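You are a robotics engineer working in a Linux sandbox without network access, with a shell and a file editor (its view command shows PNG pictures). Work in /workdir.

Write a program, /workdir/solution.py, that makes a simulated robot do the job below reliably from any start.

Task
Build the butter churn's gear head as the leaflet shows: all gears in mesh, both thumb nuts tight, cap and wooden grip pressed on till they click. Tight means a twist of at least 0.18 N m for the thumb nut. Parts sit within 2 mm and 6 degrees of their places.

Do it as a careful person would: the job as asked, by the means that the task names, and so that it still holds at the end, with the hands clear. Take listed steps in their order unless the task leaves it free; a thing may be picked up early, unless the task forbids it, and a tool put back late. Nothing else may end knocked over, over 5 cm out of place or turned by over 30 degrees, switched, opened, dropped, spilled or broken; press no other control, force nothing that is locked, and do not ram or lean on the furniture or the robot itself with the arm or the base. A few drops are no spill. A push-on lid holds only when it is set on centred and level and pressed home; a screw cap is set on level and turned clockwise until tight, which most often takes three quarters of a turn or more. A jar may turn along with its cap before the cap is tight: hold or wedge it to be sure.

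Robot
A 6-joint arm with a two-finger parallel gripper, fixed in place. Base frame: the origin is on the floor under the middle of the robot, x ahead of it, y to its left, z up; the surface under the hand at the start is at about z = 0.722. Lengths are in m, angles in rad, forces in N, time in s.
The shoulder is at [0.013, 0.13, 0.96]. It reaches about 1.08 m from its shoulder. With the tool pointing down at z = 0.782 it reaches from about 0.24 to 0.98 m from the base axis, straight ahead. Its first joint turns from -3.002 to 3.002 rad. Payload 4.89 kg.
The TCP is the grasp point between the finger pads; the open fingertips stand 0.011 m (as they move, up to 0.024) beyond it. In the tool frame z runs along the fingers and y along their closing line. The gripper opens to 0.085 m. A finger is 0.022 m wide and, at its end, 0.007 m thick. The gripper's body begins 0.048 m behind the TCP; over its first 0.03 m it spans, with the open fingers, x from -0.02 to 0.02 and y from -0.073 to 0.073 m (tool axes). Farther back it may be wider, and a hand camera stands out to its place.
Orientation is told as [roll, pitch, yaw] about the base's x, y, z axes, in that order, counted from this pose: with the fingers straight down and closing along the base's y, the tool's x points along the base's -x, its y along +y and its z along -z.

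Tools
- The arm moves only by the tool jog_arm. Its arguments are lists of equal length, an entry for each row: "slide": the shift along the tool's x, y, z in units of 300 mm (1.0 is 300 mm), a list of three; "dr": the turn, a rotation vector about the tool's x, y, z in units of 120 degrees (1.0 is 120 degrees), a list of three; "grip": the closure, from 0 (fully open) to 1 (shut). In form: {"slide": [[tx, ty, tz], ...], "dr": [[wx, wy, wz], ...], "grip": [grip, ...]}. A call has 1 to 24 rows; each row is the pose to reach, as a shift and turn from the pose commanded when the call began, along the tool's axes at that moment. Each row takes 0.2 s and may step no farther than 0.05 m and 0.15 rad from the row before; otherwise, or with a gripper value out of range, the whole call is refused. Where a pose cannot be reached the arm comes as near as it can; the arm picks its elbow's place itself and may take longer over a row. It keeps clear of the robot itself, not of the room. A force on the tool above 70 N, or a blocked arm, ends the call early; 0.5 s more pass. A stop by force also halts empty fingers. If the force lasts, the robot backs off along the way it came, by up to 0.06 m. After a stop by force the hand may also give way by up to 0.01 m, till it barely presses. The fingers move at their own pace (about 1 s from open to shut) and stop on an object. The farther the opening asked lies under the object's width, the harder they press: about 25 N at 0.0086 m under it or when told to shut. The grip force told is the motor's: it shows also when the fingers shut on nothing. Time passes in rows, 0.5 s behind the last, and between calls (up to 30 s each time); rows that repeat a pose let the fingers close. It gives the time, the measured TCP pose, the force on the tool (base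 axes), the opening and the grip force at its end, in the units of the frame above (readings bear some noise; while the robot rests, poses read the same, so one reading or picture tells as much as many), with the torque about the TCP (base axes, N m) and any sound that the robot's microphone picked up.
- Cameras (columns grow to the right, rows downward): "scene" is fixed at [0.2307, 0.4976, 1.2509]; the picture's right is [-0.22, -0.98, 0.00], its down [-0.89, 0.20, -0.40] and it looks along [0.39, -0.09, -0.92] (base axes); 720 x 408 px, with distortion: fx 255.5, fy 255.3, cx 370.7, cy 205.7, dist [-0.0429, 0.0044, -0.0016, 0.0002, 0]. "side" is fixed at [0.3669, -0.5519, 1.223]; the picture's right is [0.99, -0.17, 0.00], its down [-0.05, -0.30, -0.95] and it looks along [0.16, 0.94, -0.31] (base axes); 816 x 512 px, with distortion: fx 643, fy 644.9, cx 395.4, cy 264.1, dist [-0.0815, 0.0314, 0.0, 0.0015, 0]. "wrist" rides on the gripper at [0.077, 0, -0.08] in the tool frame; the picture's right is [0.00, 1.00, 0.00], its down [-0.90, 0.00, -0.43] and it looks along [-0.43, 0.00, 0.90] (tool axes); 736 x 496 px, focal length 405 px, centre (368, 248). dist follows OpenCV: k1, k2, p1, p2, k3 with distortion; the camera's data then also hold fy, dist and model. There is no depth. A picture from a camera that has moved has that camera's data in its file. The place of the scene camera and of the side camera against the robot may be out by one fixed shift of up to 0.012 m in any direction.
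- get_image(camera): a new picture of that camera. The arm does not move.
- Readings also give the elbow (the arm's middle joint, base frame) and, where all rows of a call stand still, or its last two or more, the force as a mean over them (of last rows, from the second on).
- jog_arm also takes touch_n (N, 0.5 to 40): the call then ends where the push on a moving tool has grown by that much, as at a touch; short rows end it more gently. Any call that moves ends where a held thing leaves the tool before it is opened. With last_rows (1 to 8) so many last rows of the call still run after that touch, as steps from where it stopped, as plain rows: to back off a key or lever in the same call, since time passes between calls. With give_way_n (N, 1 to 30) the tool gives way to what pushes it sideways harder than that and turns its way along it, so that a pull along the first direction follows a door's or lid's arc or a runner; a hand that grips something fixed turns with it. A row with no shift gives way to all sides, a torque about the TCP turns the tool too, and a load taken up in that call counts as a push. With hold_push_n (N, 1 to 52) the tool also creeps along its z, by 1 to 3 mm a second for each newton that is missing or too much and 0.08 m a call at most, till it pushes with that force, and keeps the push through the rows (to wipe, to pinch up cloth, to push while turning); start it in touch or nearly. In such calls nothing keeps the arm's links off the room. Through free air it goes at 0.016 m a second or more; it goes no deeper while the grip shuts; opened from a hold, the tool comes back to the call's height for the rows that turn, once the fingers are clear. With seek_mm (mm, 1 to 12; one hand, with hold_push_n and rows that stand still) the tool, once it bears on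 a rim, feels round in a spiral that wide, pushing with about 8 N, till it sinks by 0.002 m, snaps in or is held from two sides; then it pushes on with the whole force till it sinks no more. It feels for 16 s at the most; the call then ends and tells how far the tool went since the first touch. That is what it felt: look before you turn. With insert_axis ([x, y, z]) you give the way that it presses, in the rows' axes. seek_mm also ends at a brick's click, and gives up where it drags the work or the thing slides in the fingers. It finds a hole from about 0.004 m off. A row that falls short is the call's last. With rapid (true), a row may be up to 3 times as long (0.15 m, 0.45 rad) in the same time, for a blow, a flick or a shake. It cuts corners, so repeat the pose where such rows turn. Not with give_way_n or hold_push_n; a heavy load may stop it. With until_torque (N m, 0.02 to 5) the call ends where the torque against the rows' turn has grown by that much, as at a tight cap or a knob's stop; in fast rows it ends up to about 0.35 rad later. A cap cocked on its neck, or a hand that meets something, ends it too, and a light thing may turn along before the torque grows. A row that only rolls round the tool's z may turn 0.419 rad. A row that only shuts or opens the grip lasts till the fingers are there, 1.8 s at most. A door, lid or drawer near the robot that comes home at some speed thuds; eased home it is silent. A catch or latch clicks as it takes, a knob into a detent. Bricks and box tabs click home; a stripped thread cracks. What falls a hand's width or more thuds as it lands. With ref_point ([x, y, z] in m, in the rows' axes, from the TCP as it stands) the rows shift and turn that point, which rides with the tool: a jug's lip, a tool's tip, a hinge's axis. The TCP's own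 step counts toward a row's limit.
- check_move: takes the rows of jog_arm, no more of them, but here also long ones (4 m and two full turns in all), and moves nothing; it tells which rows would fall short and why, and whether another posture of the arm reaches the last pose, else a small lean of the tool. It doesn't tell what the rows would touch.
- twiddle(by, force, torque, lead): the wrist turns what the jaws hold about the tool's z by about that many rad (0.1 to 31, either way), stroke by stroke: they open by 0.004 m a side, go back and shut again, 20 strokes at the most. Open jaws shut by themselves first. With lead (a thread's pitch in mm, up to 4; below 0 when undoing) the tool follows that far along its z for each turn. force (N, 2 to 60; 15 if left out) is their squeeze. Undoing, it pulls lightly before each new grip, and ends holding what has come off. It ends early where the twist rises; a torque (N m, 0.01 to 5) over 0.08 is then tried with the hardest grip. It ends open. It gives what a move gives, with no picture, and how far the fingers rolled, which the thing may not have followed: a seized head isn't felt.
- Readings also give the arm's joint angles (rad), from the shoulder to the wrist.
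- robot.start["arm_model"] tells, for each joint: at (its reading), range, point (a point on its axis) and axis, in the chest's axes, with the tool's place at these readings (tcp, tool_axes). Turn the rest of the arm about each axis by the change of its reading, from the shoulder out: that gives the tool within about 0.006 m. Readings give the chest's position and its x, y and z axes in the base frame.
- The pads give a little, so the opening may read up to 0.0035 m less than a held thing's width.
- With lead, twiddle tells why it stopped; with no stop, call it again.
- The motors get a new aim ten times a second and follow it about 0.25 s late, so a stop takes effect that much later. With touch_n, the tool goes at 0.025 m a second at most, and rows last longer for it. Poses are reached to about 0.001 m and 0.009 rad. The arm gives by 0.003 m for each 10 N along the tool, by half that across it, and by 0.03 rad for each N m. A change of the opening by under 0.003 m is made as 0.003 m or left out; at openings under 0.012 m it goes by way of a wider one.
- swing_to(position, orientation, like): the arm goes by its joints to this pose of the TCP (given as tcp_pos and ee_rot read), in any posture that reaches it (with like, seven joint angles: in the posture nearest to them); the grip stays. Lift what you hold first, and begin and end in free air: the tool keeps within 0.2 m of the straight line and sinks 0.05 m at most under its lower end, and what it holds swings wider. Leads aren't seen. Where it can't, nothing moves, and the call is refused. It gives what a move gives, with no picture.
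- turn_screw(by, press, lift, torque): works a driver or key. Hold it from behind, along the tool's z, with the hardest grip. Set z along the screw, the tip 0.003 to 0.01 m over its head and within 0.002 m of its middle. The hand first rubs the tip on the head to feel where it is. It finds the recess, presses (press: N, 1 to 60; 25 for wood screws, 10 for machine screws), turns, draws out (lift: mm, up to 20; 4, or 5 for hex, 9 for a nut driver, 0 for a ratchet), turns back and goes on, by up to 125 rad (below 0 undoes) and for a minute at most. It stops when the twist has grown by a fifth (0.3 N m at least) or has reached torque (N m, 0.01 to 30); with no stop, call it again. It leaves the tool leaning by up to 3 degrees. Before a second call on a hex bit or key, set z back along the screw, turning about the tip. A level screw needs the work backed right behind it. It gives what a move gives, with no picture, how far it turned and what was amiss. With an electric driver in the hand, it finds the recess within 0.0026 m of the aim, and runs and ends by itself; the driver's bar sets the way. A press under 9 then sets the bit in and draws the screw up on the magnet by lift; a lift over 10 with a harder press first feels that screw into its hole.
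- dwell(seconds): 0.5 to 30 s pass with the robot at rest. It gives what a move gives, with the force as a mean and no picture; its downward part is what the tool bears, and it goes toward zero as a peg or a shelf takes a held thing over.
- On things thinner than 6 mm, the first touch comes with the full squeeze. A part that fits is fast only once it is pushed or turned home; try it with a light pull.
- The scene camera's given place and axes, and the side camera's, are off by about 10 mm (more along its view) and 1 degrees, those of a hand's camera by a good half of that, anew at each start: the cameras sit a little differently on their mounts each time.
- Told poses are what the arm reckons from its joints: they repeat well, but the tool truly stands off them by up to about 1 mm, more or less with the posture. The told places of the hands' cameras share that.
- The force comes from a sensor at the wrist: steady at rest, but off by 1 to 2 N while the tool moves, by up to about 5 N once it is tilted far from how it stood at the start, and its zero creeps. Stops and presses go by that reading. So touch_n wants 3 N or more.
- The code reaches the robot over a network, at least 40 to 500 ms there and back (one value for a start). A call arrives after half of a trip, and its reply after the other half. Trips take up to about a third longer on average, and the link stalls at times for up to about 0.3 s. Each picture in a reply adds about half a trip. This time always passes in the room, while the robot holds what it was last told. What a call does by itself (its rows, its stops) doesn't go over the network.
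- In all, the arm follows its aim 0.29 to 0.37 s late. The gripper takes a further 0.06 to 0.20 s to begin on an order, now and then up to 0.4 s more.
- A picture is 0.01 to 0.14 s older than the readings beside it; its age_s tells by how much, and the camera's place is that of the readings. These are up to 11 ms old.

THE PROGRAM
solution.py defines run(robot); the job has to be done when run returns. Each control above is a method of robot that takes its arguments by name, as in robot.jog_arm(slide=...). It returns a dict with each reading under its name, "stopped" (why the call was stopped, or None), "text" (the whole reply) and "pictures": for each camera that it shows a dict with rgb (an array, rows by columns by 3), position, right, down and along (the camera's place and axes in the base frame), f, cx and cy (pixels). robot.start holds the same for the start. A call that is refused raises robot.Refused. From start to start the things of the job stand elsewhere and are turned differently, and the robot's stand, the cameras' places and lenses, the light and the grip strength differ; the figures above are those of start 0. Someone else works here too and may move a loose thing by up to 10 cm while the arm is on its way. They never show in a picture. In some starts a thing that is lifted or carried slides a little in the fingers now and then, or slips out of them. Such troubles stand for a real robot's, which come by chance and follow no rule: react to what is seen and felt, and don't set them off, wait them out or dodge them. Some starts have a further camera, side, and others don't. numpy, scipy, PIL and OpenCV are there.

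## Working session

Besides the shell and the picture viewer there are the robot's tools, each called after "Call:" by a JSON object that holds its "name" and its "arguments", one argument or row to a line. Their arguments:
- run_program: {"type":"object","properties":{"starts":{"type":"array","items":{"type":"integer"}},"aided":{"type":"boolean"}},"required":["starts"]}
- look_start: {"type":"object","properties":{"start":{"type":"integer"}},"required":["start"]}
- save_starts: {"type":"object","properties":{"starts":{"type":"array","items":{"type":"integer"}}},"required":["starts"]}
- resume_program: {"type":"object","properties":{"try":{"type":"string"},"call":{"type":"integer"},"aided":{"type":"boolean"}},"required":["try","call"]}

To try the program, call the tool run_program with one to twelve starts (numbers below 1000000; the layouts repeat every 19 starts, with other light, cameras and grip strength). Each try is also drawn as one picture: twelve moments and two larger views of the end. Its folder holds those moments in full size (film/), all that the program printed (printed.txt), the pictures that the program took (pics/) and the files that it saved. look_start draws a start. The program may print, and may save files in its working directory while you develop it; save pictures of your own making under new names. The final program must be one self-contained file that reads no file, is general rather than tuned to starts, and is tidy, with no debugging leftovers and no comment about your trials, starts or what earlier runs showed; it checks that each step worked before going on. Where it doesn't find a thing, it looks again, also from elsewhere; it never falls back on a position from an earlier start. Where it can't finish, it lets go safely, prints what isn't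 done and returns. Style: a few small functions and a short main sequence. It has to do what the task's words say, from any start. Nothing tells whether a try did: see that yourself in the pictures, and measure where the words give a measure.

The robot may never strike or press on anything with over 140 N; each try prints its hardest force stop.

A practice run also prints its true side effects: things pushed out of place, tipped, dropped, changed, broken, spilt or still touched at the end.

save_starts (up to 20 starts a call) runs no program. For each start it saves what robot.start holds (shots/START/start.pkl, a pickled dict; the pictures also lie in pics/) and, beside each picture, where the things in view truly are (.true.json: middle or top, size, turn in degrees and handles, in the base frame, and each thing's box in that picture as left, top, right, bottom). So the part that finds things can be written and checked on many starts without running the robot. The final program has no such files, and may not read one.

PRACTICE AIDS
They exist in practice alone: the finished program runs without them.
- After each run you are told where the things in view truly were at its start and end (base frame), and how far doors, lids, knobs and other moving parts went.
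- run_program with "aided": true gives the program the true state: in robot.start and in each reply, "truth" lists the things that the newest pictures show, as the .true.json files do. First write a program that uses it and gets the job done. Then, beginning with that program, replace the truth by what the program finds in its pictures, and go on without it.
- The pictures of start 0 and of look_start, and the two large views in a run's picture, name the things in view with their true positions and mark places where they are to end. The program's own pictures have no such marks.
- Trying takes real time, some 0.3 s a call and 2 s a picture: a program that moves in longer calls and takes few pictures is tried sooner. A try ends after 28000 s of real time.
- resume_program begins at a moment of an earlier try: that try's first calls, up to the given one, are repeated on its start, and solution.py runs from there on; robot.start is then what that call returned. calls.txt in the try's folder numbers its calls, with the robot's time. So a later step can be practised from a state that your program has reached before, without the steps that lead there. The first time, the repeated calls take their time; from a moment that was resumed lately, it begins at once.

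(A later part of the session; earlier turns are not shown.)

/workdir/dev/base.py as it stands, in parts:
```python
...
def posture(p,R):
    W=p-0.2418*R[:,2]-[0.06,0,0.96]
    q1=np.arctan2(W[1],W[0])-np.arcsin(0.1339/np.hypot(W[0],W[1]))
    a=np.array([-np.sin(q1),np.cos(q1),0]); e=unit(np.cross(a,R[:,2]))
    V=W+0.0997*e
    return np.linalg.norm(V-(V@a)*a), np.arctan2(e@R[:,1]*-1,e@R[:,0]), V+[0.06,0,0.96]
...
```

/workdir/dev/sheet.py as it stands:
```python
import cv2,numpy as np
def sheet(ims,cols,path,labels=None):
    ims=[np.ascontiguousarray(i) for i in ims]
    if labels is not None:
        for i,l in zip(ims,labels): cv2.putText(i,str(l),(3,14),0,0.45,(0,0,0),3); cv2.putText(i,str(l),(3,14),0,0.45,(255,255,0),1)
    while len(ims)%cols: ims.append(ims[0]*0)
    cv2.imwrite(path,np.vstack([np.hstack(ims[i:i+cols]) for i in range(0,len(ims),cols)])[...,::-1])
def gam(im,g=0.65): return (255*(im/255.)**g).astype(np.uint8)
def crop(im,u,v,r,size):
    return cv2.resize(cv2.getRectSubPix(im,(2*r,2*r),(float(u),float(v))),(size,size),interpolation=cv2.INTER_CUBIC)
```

Call:
{"name": "run_program", "arguments": {
  "starts": [10,11,12,13,14,15,16,17,18],
  "aided": true
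}}

```text
start 10: the program ran to its end; ended at 84 s after 59 calls; force stops 0; side effects: none; picture: runs/009_start10/film.png
truly, at the start (base frame, m): gear case middle [0.566, 0.556, 0.781], turned -21.0 degrees; wide bush middle [0.169, 0.695, 0.737], turned 3.0 degrees; pinion middle [0.777, 0.253, 0.739], turned 37.0 degrees; collar middle [0.595, 0.27, 0.738], turned 163.0 degrees; pinion middle [0.481, 0.334, 0.737], turned 86.0 degrees; collar middle [0.576, 0.312, 0.738], turned -114.0 degrees; double gear middle [0.405, 0.753, 0.746], turned -101.0 degrees; drive gear middle [0.405, 0.482, 0.76], turned 123.0 degrees; pillar middle [0.822, 0.159, 0.747], turned -116.0 degrees; pillar middle [0.54, 0.243, 0.731], turned -46.0 degrees; bridge middle [0.759, 0.349, 0.746], turned -45.0 degrees; crank middle [0.105, 0.735, 0.749], turned 46.0 degrees; thumb nut middle [0.797, 0.394, 0.738], turned -99.0 degrees; thumb nut middle [0.645, 0.299, 0.738], turned -153.0 degrees; axle cap middle [0.525, 0.372, 0.739], turned 3.0 degrees; wooden grip middle [0.319, 0.838, 0.744], turned 129.0 degrees
truly, at the end (base frame, m): gear case middle [0.566, 0.556, 0.781], turned -21.0 degrees; wide bush middle [0.169, 0.695, 0.737], turned 3.0 degrees; pinion middle [0.777, 0.253, 0.739], turned 37.0 degrees; collar middle [0.595, 0.27, 0.738], turned 163.0 degrees; pinion middle [0.481, 0.334, 0.737], turned 86.0 degrees; collar middle [0.576, 0.312, 0.738], turned -114.0 degrees; double gear middle [0.405, 0.753, 0.746], turned -101.0 degrees; drive gear middle [0.405, 0.482, 0.76], turned 123.0 degrees; pillar middle [0.822, 0.159, 0.747], turned -116.0 degrees; pillar middle [0.54, 0.243, 0.731], turned -46.0 degrees; bridge middle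 [0.759, 0.349, 0.746], turned -45.0 degrees; crank middle [0.105, 0.735, 0.749], turned 46.0 degrees; thumb nut middle [0.797, 0.394, 0.738], turned -99.0 degrees; thumb nut middle [0.645, 0.299, 0.738], turned -153.0 degrees; axle cap middle [0.525, 0.372, 0.739], turned 3.0 degrees; wooden grip middle [0.319, 0.838, 0.744], turned 129.0 degrees

start 11: the program ran to its end; ended at 70 s after 59 calls; force stops 0; side effects: none; picture: runs/009_start11/film.png
truly, at the start (base frame, m): gear case middle [0.453, 0.392, 0.779], turned -131.0 degrees; wide bush middle [0.692, 0.374, 0.737], turned -96.0 degrees; pinion middle [0.684, 0.443, 0.739], turned 155.0 degrees; collar middle [0.702, 0.015, 0.73], turned 144.0 degrees; pinion middle [0.577, 0.17, 0.739], turned 154.0 degrees; collar middle [0.695, 0.199, 0.738], turned -153.0 degrees; double gear middle [0.588, 0.517, 0.746], turned -128.0 degrees; drive gear middle [0.302, 0.507, 0.76], turned 68.0 degrees; pillar middle [0.563, 0.272, 0.747], turned 145.0 degrees; pillar middle [0.717, 0.148, 0.747], turned -9.0 degrees; bridge middle [0.81, 0.216, 0.746], turned -45.0 degrees; crank middle [0.334, 0.697, 0.749], turned -136.0 degrees; thumb nut middle [0.772, 0.35, 0.738], turned -12.0 degrees; thumb nut middle [0.773, -0.003, 0.738], turned -141.0 degrees; axle cap middle [0.183, 0.633, 0.739], turned 125.0 degrees; wooden grip middle [0.601, 0.369, 0.744], turned 115.0 degrees
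truly, at the end (base frame, m): gear case middle [0.453, 0.392, 0.779], turned -131.0 degrees; wide bush middle [0.692, 0.374, 0.737], turned -96.0 degrees; pinion middle [0.684, 0.443, 0.739], turned 155.0 degrees; collar middle [0.702, 0.015, 0.73], turned 144.0 degrees; pinion middle [0.577, 0.17, 0.739], turned 154.0 degrees; collar middle [0.695, 0.199, 0.738], turned -153.0 degrees; double gear middle [0.588, 0.517, 0.746], turned -128.0 degrees; drive gear middle [0.302, 0.507, 0.76], turned 68.0 degrees; pillar middle [0.563, 0.272, 0.747], turned 145.0 degrees; pillar middle [0.717, 0.148, 0.747], turned -9.0 degrees; bridge middle [0.81, 0.216, 0.746], turned -45.0 degrees; crank middle [0.334, 0.697, 0.749], turned -136.0 degrees; thumb nut middle [0.772, 0.35, 0.738], turned -12.0 degrees; thumb nut middle [0.773, -0.003, 0.738], turned -141.0 degrees; axle cap middle [0.183, 0.633, 0.739], turned 125.0 degrees; wooden grip middle [0.601, 0.369, 0.744], turned 115.0 degrees

start 12: the program ran to its end; ended at 75 s after 59 calls; force stops 0; side effects: none; picture: runs/009_start12/film.png
truly, at the start (base frame, m): gear case middle [0.609, 0.445, 0.779], turned 55.0 degrees; wide bush middle [0.78, 0.51, 0.737], turned -33.0 degrees; pinion middle [0.847, 0.296, 0.739], turned -30.0 degrees; collar middle [0.661, 0.305, 0.738], turned 133.0 degrees; pinion middle [0.953, 0.059, 0.739], turned 153.0 degrees; collar middle [1.001, 0.318, 0.738], turned 19.0 degrees; double gear middle [0.578, 0.757, 0.746], turned -143.0 degrees; drive gear middle [0.435, 0.677, 0.76], turned 22.0 degrees; pillar middle [0.702, 0.337, 0.747], turned 148.0 degrees; pillar middle [0.878, 0.044, 0.731], turned 133.0 degrees; bridge middle [0.946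, 0.294, 0.746], turned -46.0 degrees; crank middle [0.467, 0.814, 0.749], turned 148.0 degrees; thumb nut middle [0.937, 0.207, 0.738], turned -172.0 degrees; thumb nut middle [1.04, 0.161, 0.738], turned -52.0 degrees; axle cap middle [0.729, 0.605, 0.739], turned -53.0 degrees; wooden grip middle [0.689, 0.656, 0.744], turned 125.0 degrees
truly, at the end (base frame, m): gear case middle [0.609, 0.445, 0.779], turned 55.0 degrees; wide bush middle [0.78, 0.51, 0.737], turned -33.0 degrees; pinion middle [0.847, 0.296, 0.739], turned -30.0 degrees; collar middle [0.661, 0.305, 0.738], turned 133.0 degrees; pinion middle [0.953, 0.059, 0.739], turned 153.0 degrees; collar middle [1.001, 0.318, 0.738], turned 19.0 degrees; double gear middle [0.578, 0.757, 0.746], turned -143.0 degrees; drive gear middle [0.435, 0.677, 0.76], turned 22.0 degrees; pillar middle [0.702, 0.337, 0.747], turned 148.0 degrees; pillar middle [0.878, 0.044, 0.731], turned 133.0 degrees; bridge middle [0.946, 0.294, 0.746], turned -46.0 degrees; crank middle [0.467, 0.814, 0.749], turned 148.0 degrees; thumb nut middle [0.937, 0.207, 0.738], turned -172.0 degrees; thumb nut middle [1.04, 0.161, 0.738], turned -52.0 degrees; axle cap middle [0.729, 0.605, 0.739], turned -53.0 degrees; wooden grip middle [0.689, 0.656, 0.744], turned 125.0 degrees

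start 13: the program ran to its end; ended at 72 s after 59 calls; force stops 0; side effects: none; picture: runs/009_start13/film.png
truly, at the start (base frame, m): gear case middle [0.609, 0.393, 0.781], turned -135.0 degrees; wide bush middle [0.312, 0.527, 0.737], turned 85.0 degrees; pinion middle [0.811, 0.399, 0.739], turned 159.0 degrees; collar middle [0.809, 0.183, 0.738], turned 112.0 degrees; pinion middle [0.784, 0.136, 0.739], turned -20.0 degrees; collar middle [0.644, 0.179, 0.738], turned -113.0 degrees; double gear middle [0.476, 0.566, 0.746], turned 33.0 degrees; drive gear middle [0.187, 0.737, 0.76], turned 102.0 degrees; pillar middle [0.476, 0.478, 0.747], turned 22.0 degrees; pillar middle [0.504, 0.422, 0.747], turned -106.0 degrees; bridge middle [0.791, 0.31, 0.746], turned -44.0 degrees; crank middle [0.355, 0.724, 0.749], turned 73.0 degrees; thumb nut middle [0.865, 0.343, 0.738], turned 158.0 degrees; thumb nut middle [0.716, 0.091, 0.732], turned -132.0 degrees; axle cap middle [0.255, 0.649, 0.739], turned -84.0 degrees; wooden grip middle [0.415, 0.485, 0.744], turned 138.0 degrees
truly, at the end (base frame, m): gear case middle [0.609, 0.393, 0.781], turned -135.0 degrees; wide bush middle [0.312, 0.527, 0.737], turned 85.0 degrees; pinion middle [0.811, 0.399, 0.739], turned 159.0 degrees; collar middle [0.809, 0.183, 0.738], turned 112.0 degrees; pinion middle [0.784, 0.136, 0.739], turned -20.0 degrees; collar middle [0.644, 0.179, 0.738], turned -113.0 degrees; double gear middle [0.476, 0.566, 0.746], turned 33.0 degrees; drive gear middle [0.187, 0.737, 0.76], turned 102.0 degrees; pillar middle [0.476, 0.478, 0.747], turned 22.0 degrees; pillar middle [0.504, 0.422, 0.747], turned -106.0 degrees; bridge middle [0.791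, 0.31, 0.746], turned -44.0 degrees; crank middle [0.355, 0.724, 0.749], turned 73.0 degrees; thumb nut middle [0.865, 0.343, 0.738], turned 158.0 degrees; thumb nut middle [0.716, 0.091, 0.732], turned -132.0 degrees; axle cap middle [0.255, 0.649, 0.739], turned -84.0 degrees; wooden grip middle [0.415, 0.485, 0.744], turned 138.0 degrees

start 14: the program ran to its end; ended at 88 s after 59 calls; force stops 0; side effects: none; picture: runs/009_start14/film.png
truly, at the start (base frame, m): gear case middle [0.718, 0.461, 0.781], turned -43.0 degrees; wide bush middle [0.599, 0.446, 0.737], turned -67.0 degrees; pinion middle [0.877, 0.485, 0.739], turned -98.0 degrees; collar middle [0.732, 0.298, 0.738], turned -20.0 degrees; pinion middle [0.669, 0.389, 0.739], turned 29.0 degrees; collar middle [0.905, 0.079, 0.738], turned 156.0 degrees; double gear middle [0.448, 0.503, 0.746], turned 29.0 degrees; drive gear middle [0.318, 0.71, 0.76], turned 171.0 degrees; pillar middle [0.766, 0.528, 0.747], turned -57.0 degrees; pillar middle [0.971, 0.048, 0.747], turned 96.0 degrees; bridge middle [0.957, 0.293, 0.746], turned -43.0 degrees; crank middle [0.445, 0.67, 0.749], turned 70.0 degrees; thumb nut middle [0.813, 0.161, 0.738], turned 111.0 degrees; thumb nut middle [1.033, 0.143, 0.738], turned 19.0 degrees; axle cap middle [0.569, 0.392, 0.739], turned 4.0 degrees; wooden grip middle [0.572, 0.683, 0.744], turned -7.0 degrees
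truly, at the end (base frame, m): gear case middle [0.718, 0.461, 0.781], turned -43.0 degrees; wide bush middle [0.599, 0.446, 0.737], turned -67.0 degrees; pinion middle [0.877, 0.485, 0.739], turned -98.0 degrees; collar middle [0.732, 0.298, 0.738], turned -20.0 degrees; pinion middle [0.669, 0.389, 0.739], turned 29.0 degrees; collar middle [0.905, 0.079, 0.738], turned 156.0 degrees; double gear middle [0.448, 0.503, 0.746], turned 29.0 degrees; drive gear middle [0.318, 0.71, 0.76], turned 171.0 degrees; pillar middle [0.766, 0.528, 0.747], turned -57.0 degrees; pillar middle [0.971, 0.048, 0.747], turned 96.0 degrees; bridge middle [0.957, 0.293, 0.746], turned -43.0 degrees; crank middle [0.445, 0.67, 0.749], turned 70.0 degrees; thumb nut middle [0.813, 0.161, 0.738], turned 111.0 degrees; thumb nut middle [1.033, 0.143, 0.738], turned 19.0 degrees; axle cap middle [0.569, 0.392, 0.739], turned 4.0 degrees; wooden grip middle [0.572, 0.683, 0.744], turned -7.0 degrees

start 15: the program ran to its end; ended at 86 s after 59 calls; force stops 0; side effects: none; picture: runs/009_start15/film.png
truly, at the start (base frame, m): gear case middle [0.513, 0.304, 0.781], turned -47.0 degrees; wide bush middle [0.34, 0.706, 0.737], turned 5.0 degrees; pinion middle [0.723, 0.02, 0.736], turned 161.0 degrees; collar middle [0.783, -0.042, 0.729], turned 154.0 degrees; pinion middle [0.781, 0.136, 0.739], turned -57.0 degrees; collar middle [0.676, 0.231, 0.738], turned 26.0 degrees; double gear middle [0.391, 0.541, 0.746], turned -142.0 degrees; drive gear middle [0.213, 0.608, 0.76], turned 69.0 degrees; pillar middle [0.666, 0.168, 0.747], turned 158.0 degrees; pillar middle [0.623, 0.094, 0.731], turned -46.0 degrees; bridge middle [0.843, 0.199, 0.746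], turned -45.0 degrees; crank middle [0.47, 0.668, 0.749], turned -58.0 degrees; thumb nut middle [0.877, 0.264, 0.738], turned -54.0 degrees; thumb nut middle [0.818, 0.0, 0.738], turned 172.0 degrees; axle cap middle [0.557, 0.533, 0.739], turned -27.0 degrees; wooden grip middle [0.44, 0.615, 0.744], turned -59.0 degrees
truly, at the end (base frame, m): gear case middle [0.513, 0.304, 0.781], turned -47.0 degrees; wide bush middle [0.34, 0.706, 0.737], turned 5.0 degrees; pinion middle [0.723, 0.02, 0.736], turned 161.0 degrees; collar middle [0.783, -0.042, 0.729], turned 154.0 degrees; pinion middle [0.781, 0.136, 0.739], turned -57.0 degrees; collar middle [0.676, 0.231, 0.738], turned 26.0 degrees; double gear middle [0.391, 0.541, 0.746], turned -142.0 degrees; drive gear middle [0.213, 0.608, 0.76], turned 69.0 degrees; pillar middle [0.666, 0.168, 0.747], turned 158.0 degrees; pillar middle [0.623, 0.094, 0.731], turned -46.0 degrees; bridge middle [0.843, 0.199, 0.746], turned -45.0 degrees; crank middle [0.47, 0.668, 0.749], turned -58.0 degrees; thumb nut middle [0.877, 0.264, 0.738], turned -54.0 degrees; thumb nut middle [0.818, 0.0, 0.738], turned 172.0 degrees; axle cap middle [0.557, 0.533, 0.739], turned -27.0 degrees; wooden grip middle [0.44, 0.615, 0.744], turned -59.0 degrees

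start 16: the program ran to its end; ended at 83 s after 59 calls; force stops 0; side effects: none; picture: runs/009_start16/film.png
truly, at the start (base frame, m): gear case middle [0.624, 0.58, 0.781], turned -45.0 degrees; wide bush middle [0.567, 0.497, 0.737], turned -162.0 degrees; pinion middle [0.695, 0.417, 0.739], turned -98.0 degrees; collar middle [0.569, 0.379, 0.729], turned 96.0 degrees; pinion middle [0.889, 0.482, 0.739], turned 42.0 degrees; collar middle [0.767, 0.244, 0.738], turned 17.0 degrees; double gear middle [0.459, 0.578, 0.746], turned 42.0 degrees; drive gear middle [0.264, 0.786, 0.76], turned -63.0 degrees; pillar middle [0.825, 0.56, 0.747], turned 57.0 degrees; pillar middle [0.521, 0.547, 0.747], turned 20.0 degrees; bridge middle [0.858, 0.403, 0.746], turned -45.0 degrees; crank middle [0.374, 0.728, 0.749], turned -160.0 degrees; thumb nut middle [0.862, 0.232, 0.738], turned 125.0 degrees; thumb nut middle [0.617, 0.411, 0.738], turned -168.0 degrees; axle cap middle [0.701, 0.66, 0.739], turned -166.0 degrees; wooden grip middle [0.479, 0.681, 0.744], turned -74.0 degrees
truly, at the end (base frame, m): gear case middle [0.624, 0.58, 0.781], turned -45.0 degrees; wide bush middle [0.567, 0.497, 0.737], turned -162.0 degrees; pinion middle [0.695, 0.417, 0.739], turned -98.0 degrees; collar middle [0.569, 0.379, 0.729], turned 96.0 degrees; pinion middle [0.889, 0.482, 0.739], turned 42.0 degrees; collar middle [0.767, 0.244, 0.738], turned 17.0 degrees; double gear middle [0.459, 0.578, 0.746], turned 42.0 degrees; drive gear middle [0.264, 0.786, 0.76], turned -63.0 degrees; pillar middle [0.825, 0.56, 0.747], turned 57.0 degrees; pillar middle [0.521, 0.547, 0.747], turned 20.0 degrees; bridge middle [0.858, 0.403, 0.746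], turned -45.0 degrees; crank middle [0.374, 0.728, 0.749], turned -160.0 degrees; thumb nut middle [0.862, 0.232, 0.738], turned 125.0 degrees; thumb nut middle [0.617, 0.411, 0.738], turned -168.0 degrees; axle cap middle [0.701, 0.66, 0.739], turned -166.0 degrees; wooden grip middle [0.479, 0.681, 0.744], turned -74.0 degrees

start 17: the program ran to its end; ended at 73 s after 59 calls; force stops 0; side effects: none; picture: runs/009_start17/film.png
truly, at the start (base frame, m): gear case middle [0.671, 0.539, 0.781], turned 140.0 degrees; wide bush middle [0.374, 0.731, 0.737], turned 40.0 degrees; pinion middle [0.489, 0.387, 0.735], turned 87.0 degrees; collar middle [0.635, 0.338, 0.738], turned -163.0 degrees; pinion middle [0.728, 0.337, 0.739], turned -127.0 degrees; collar middle [0.938, 0.386, 0.738], turned -1.0 degrees; double gear middle [0.412, 0.591, 0.746], turned -111.0 degrees; drive gear middle [0.311, 0.645, 0.76], turned 77.0 degrees; pillar middle [0.876, 0.407, 0.747], turned 60.0 degrees; pillar middle [0.871, 0.129, 0.747], turned -167.0 degrees; bridge middle [0.889, 0.298, 0.746], turned -45.0 degrees; crank middle [0.418, 0.802, 0.749], turned -138.0 degrees; thumb nut middle [0.802, 0.176, 0.738], turned 57.0 degrees; thumb nut middle [0.968, 0.326, 0.738], turned -146.0 degrees; axle cap middle [0.459, 0.682, 0.739], turned 78.0 degrees; wooden grip middle [0.51, 0.76, 0.744], turned 12.0 degrees
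truly, at the end (base frame, m): gear case middle [0.671, 0.539, 0.781], turned 140.0 degrees; wide bush middle [0.374, 0.731, 0.737], turned 40.0 degrees; pinion middle [0.489, 0.387, 0.735], turned 87.0 degrees; collar middle [0.635, 0.338, 0.738], turned -163.0 degrees; pinion middle [0.728, 0.337, 0.739], turned -127.0 degrees; collar middle [0.938, 0.386, 0.738], turned -1.0 degrees; double gear middle [0.412, 0.591, 0.746], turned -111.0 degrees; drive gear middle [0.311, 0.645, 0.76], turned 77.0 degrees; pillar middle [0.876, 0.407, 0.747], turned 60.0 degrees; pillar middle [0.871, 0.129, 0.747], turned -167.0 degrees; bridge middle [0.889, 0.298, 0.746], turned -45.0 degrees; crank middle [0.418, 0.802, 0.749], turned -138.0 degrees; thumb nut middle [0.802, 0.176, 0.738], turned 57.0 degrees; thumb nut middle [0.968, 0.326, 0.738], turned -146.0 degrees; axle cap middle [0.459, 0.682, 0.739], turned 78.0 degrees; wooden grip middle [0.51, 0.76, 0.744], turned 12.0 degrees

start 18: the program ran to its end; ended at 84 s after 59 calls; force stops 0; side effects: none; picture: runs/009_start18/film.png
truly, at the start (base frame, m): gear case middle [0.61, 0.435, 0.781], turned -44.0 degrees; wide bush middle [0.442, 0.468, 0.737], turned 31.0 degrees; pinion middle [0.641, 0.522, 0.739], turned 43.0 degrees; collar middle [0.906, 0.105, 0.738], turned -60.0 degrees; pinion middle [0.727, 0.466, 0.739], turned -128.0 degrees; collar middle [0.564, 0.266, 0.738], turned -168.0 degrees; double gear middle [0.47, 0.356, 0.746], turned -20.0 degrees; drive gear middle [0.248, 0.6, 0.76], turned -179.0 degrees; pillar middle [0.586, 0.563, 0.747], turned 165.0 degrees; pillar middle [0.808, 0.03, 0.747], turned -125.0 degrees; bridge middle [0.847, 0.263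, 0.746], turned -44.0 degrees; crank middle [0.422, 0.717, 0.749], turned 163.0 degrees; thumb nut middle [0.869, 0.084, 0.738], turned -27.0 degrees; thumb nut middle [0.637, 0.169, 0.735], turned 129.0 degrees; axle cap middle [0.535, 0.389, 0.739], turned -46.0 degrees; wooden grip middle [0.548, 0.648, 0.744], turned -8.0 degrees
truly, at the end (base frame, m): gear case middle [0.61, 0.435, 0.781], turned -44.0 degrees; wide bush middle [0.442, 0.468, 0.737], turned 31.0 degrees; pinion middle [0.641, 0.522, 0.739], turned 43.0 degrees; collar middle [0.906, 0.105, 0.738], turned -60.0 degrees; pinion middle [0.727, 0.466, 0.739], turned -128.0 degrees; collar middle [0.564, 0.266, 0.738], turned -168.0 degrees; double gear middle [0.47, 0.356, 0.746], turned -20.0 degrees; drive gear middle [0.248, 0.6, 0.76], turned -179.0 degrees; pillar middle [0.586, 0.563, 0.747], turned 165.0 degrees; pillar middle [0.808, 0.03, 0.747], turned -125.0 degrees; bridge middle [0.847, 0.263, 0.746], turned -44.0 degrees; crank middle [0.422, 0.717, 0.749], turned 163.0 degrees; thumb nut middle [0.869, 0.084, 0.738], turned -27.0 degrees; thumb nut middle [0.637, 0.169, 0.735], turned 129.0 degrees; axle cap middle [0.535, 0.389, 0.739], turned -46.0 degrees; wooden grip middle [0.548, 0.648, 0.744], turned -8.0 degrees
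```

```bash
cd /workdir
grep -l -E "OFF|skip" runs/00[89]*/printed.txt; cat > dev/data.py <<'E'
import pickle,glob,json,numpy as np
def load(i):
    return pickle.load(open(glob.glob(f'/workdir/runs/00[89]_start{i}/shots.pkl')[0],'rb'))
def truth(i):
    th={}
    for f in glob.glob(f'/workdir/shots/{i%19}/pics/*.true.json'):
        for t in json.load(open(f))['things']: th[(t['name'],tuple(t['centre']))]=t
    return [th[k] for k in sorted(th)]
E
python3 -c "
import sys;sys.path.insert(0,'dev')
from sheet import *
from data import *
ims=[]
for i in (10,13,15,17):
    S=load(i); ims+=[S[k]['rgb'][::-1,::-1] for k in (2,4,7,10)]
sheet([cv2.resize(i,None,fx=.66,fy=.66,interpolation=cv2.INTER_AREA) for i in ims],4,'pics/a.png')
"
```

```text
(no output)
```

View /workdir/pics/a.png

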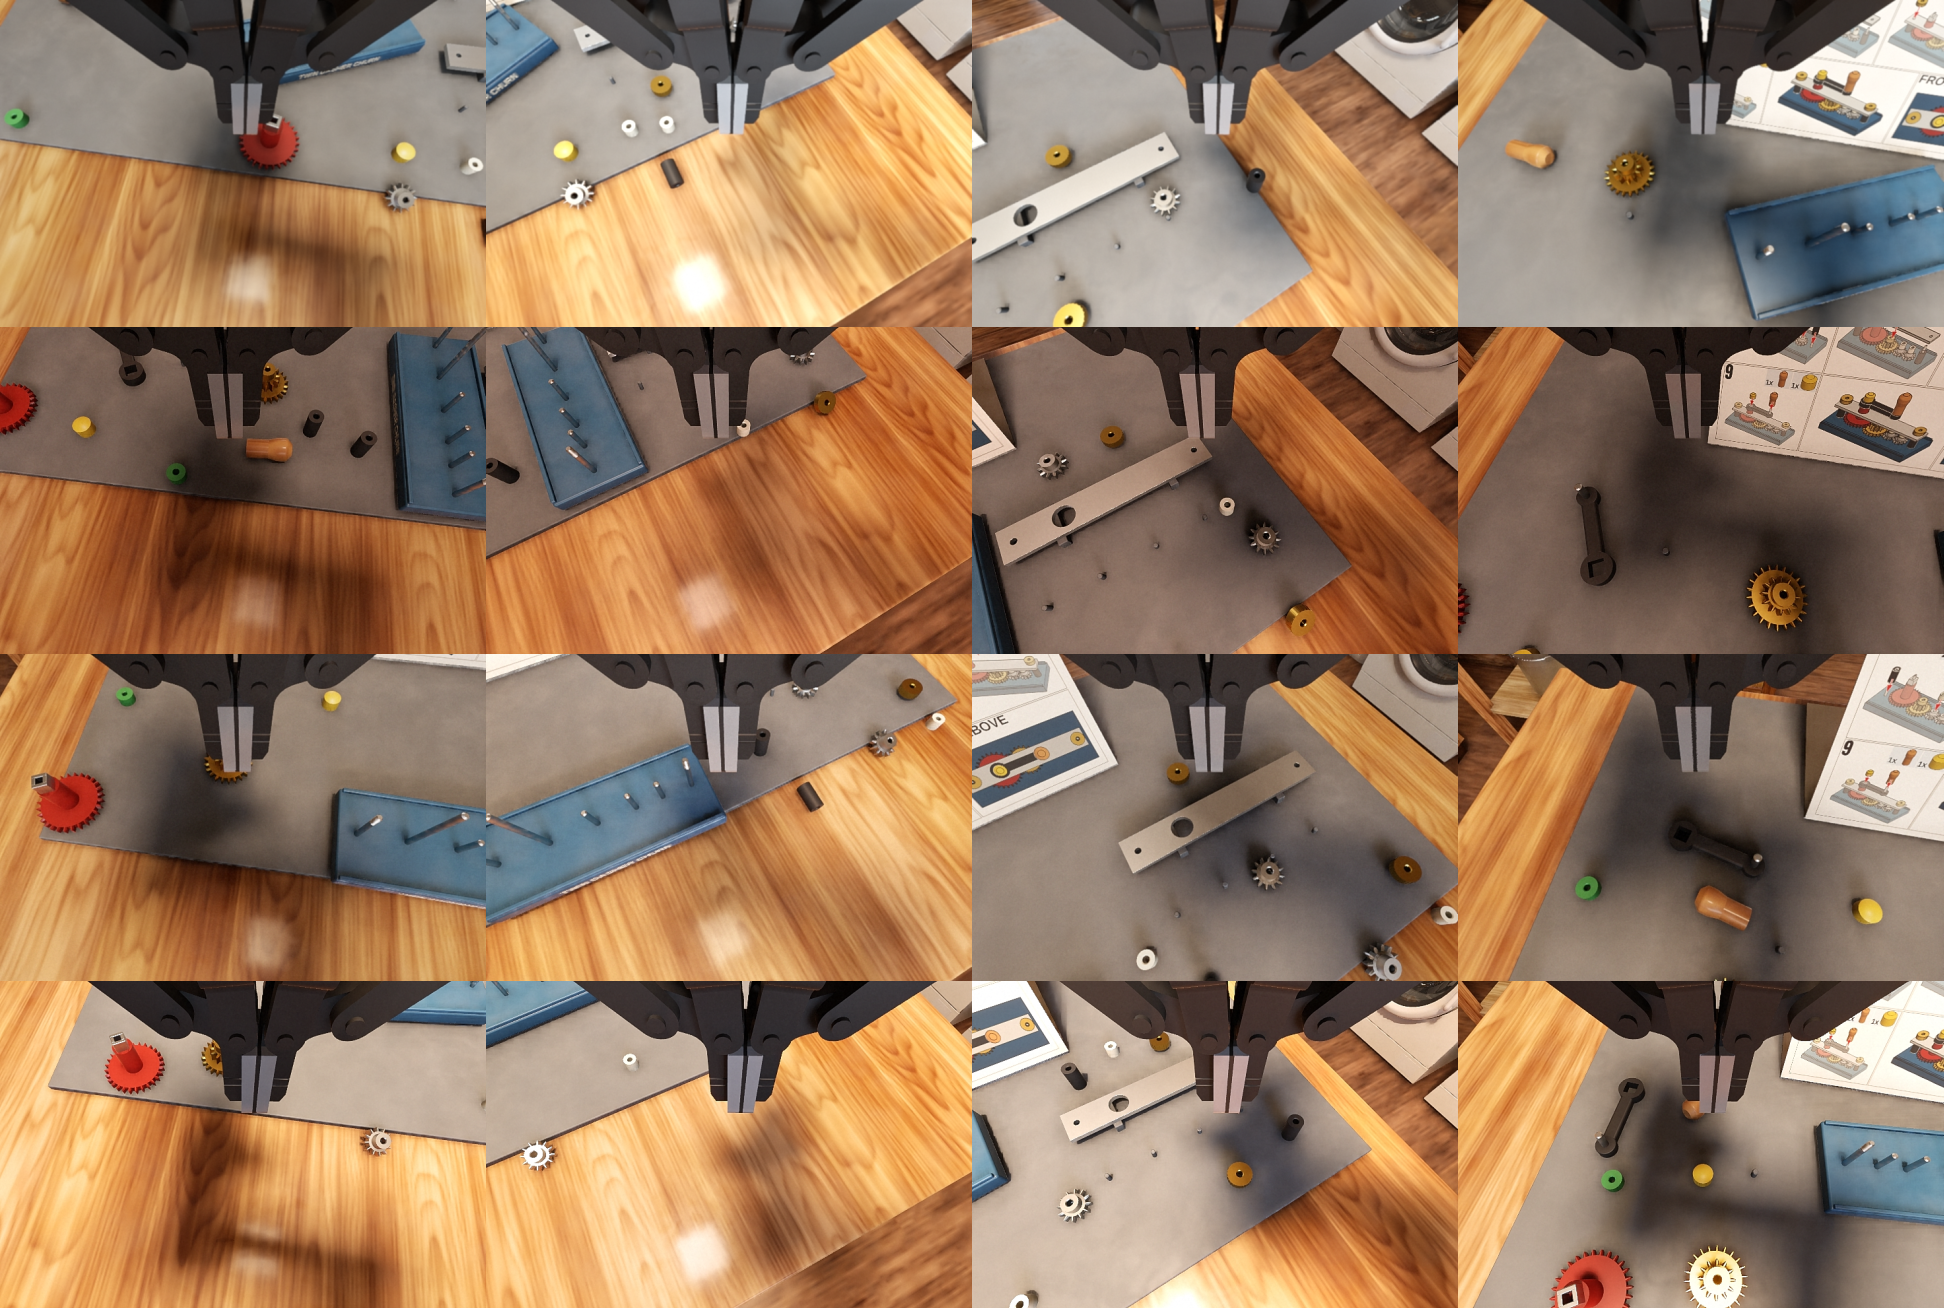

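```bash
cd /workdir && ls && cat dev/base.py && ls dev runs
```

```text
dev
pics
runs
shots
solution.py
start0
tools_list.py
import numpy as np, time, cv2, pickle
from scipy.spatial.transform import Rotation as Rot
R0=np.diag([-1.,1,-1]); UP=np.array([0,0,1.])
CAM=np.array([0.077,0,-0.08]); ALONG=np.array([-0.43,0,0.903])
def Rof(rpy): return Rot.from_euler('xyz',rpy).as_matrix()@R0
def rpy_of(R): return Rot.from_matrix(R@R0).as_euler('xyz')
def Rdown(yaw,pitch=0.): return Rof([0,pitch,yaw])
def turn(w): return Rot.from_rotvec(w).as_matrix()
def unit(v): return v/np.linalg.norm(v)
def split(R):
    w=np.cross(-UP,R[:,2]); s=np.linalg.norm(w)
    w=w*(np.arctan2(s,-R[2,2])/s if s>1e-9 else 1)
    M=turn(-w)@R@R0
    yaw=np.arctan2(M[1,0],M[0,0])
    return w,yaw
def posture(p,R):
    W=p-0.2418*R[:,2]-[0.06,0,0.96]
    q1=np.arctan2(W[1],W[0])-np.arcsin(0.1339/np.hypot(W[0],W[1]))
    a=np.array([-np.sin(q1),np.cos(q1),0]); e=unit(np.cross(a,R[:,2]))
    V=W+0.0997*e
    return np.linalg.norm(V-(V@a)*a), np.arctan2(e@R[:,1]*-1,e@R[:,0]), V+[0.06,0,0.96]
class Arm:
    def __init__(s,robot):
        s.robot=robot; s.grip=0.; s.note(robot.start); s.shots=[]; s.sync()
    def sync(s): s.cp,s.cR=s.p.copy(),s.R.copy()
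    def note(s,r):
        s.r=r; s.p=np.array(r['tcp_pos']); s.R=Rof(r['ee_rot']); return r
    def go(s,p=None,R=None,grip=None,step=0.045,astep=0.14,**kw):
        if R is None: R=s.cR
        if p is None: p=s.cp
        p=np.array(p,float)
        if grip is not None: s.grip=grip
        w0,y0=split(s.cR); w1,y1=split(R)
        mid0=np.arctan2(s.cp[1],s.cp[0])-0.2
        dy=(y1-y0+np.pi)%(2*np.pi)-np.pi
        dq=posture(p,R)[1]-posture(s.cp,s.cR)[1]
        dy+=2*np.pi*np.round((-dq-dy)/(2*np.pi))
        n=int(max(1,np.ceil(np.linalg.norm(p-s.cp)/step),np.ceil((abs(dy)+np.linalg.norm(w1-w0))/astep)))
        P=[(s.cp+(p-s.cp)*k,turn(w0+(w1-w0)*k)@Rdown(y0+dy*k)) for k in np.arange(1,n+1)/n]
        for i in range(0,n,20):
            Q=P[i:i+20]
            r=s.note(s.robot.jog_arm(slide=[(s.cR.T@(q-s.cp)/0.3).tolist() for q,_ in Q],dr=[(Rot.from_matrix(s.cR.T@M).as_rotvec()/np.radians(120)).tolist() for _,M in Q],grip=[s.grip]*len(Q),**kw))
            s.cp,s.cR=Q[-1]
            off=np.linalg.norm(s.cp-s.p)
            if r['stopped'] or 'hold_push_n' in kw or 'give_way_n' in kw or off>0.003:
                if not kw: print('OFF',off,r['stopped'],posture(p,R)[:2])
                s.sync(); break
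        return r
    def view(s,c,yaw,pitch,dist):
        R=Rdown(yaw,pitch); return np.array(c)-R@ALONG*dist-R@CAM,R
    def shot(s,name=None,camera='wrist'):
        r=s.robot.get_image(camera=camera); pic=r['pictures'][camera]
        d=dict(pic,tcp=s.p.copy(),R=s.R.copy(),name=name,truth=r.get('truth'),width=s.r['gripper_width'],q=s.r['joint angles']); s.shots.append(d)
        return d
    def save(s): pickle.dump(s.shots,open('shots.pkl','wb'))
dev:
base.py
data.py
e1.py
e2.py
e3.py
e4.py
e5.py
geo.py
sheet.py

runs:
002_start1
003_start0
004_start0
005_start0
006_start13
007_start9
008_start0
008_start1
008_start2
008_start3
008_start4
008_start5
008_start6
008_start7
008_start8
008_start9
009_start10
009_start11
009_start12
009_start13
009_start14
009_start15
009_start16
009_start17
009_start18
```

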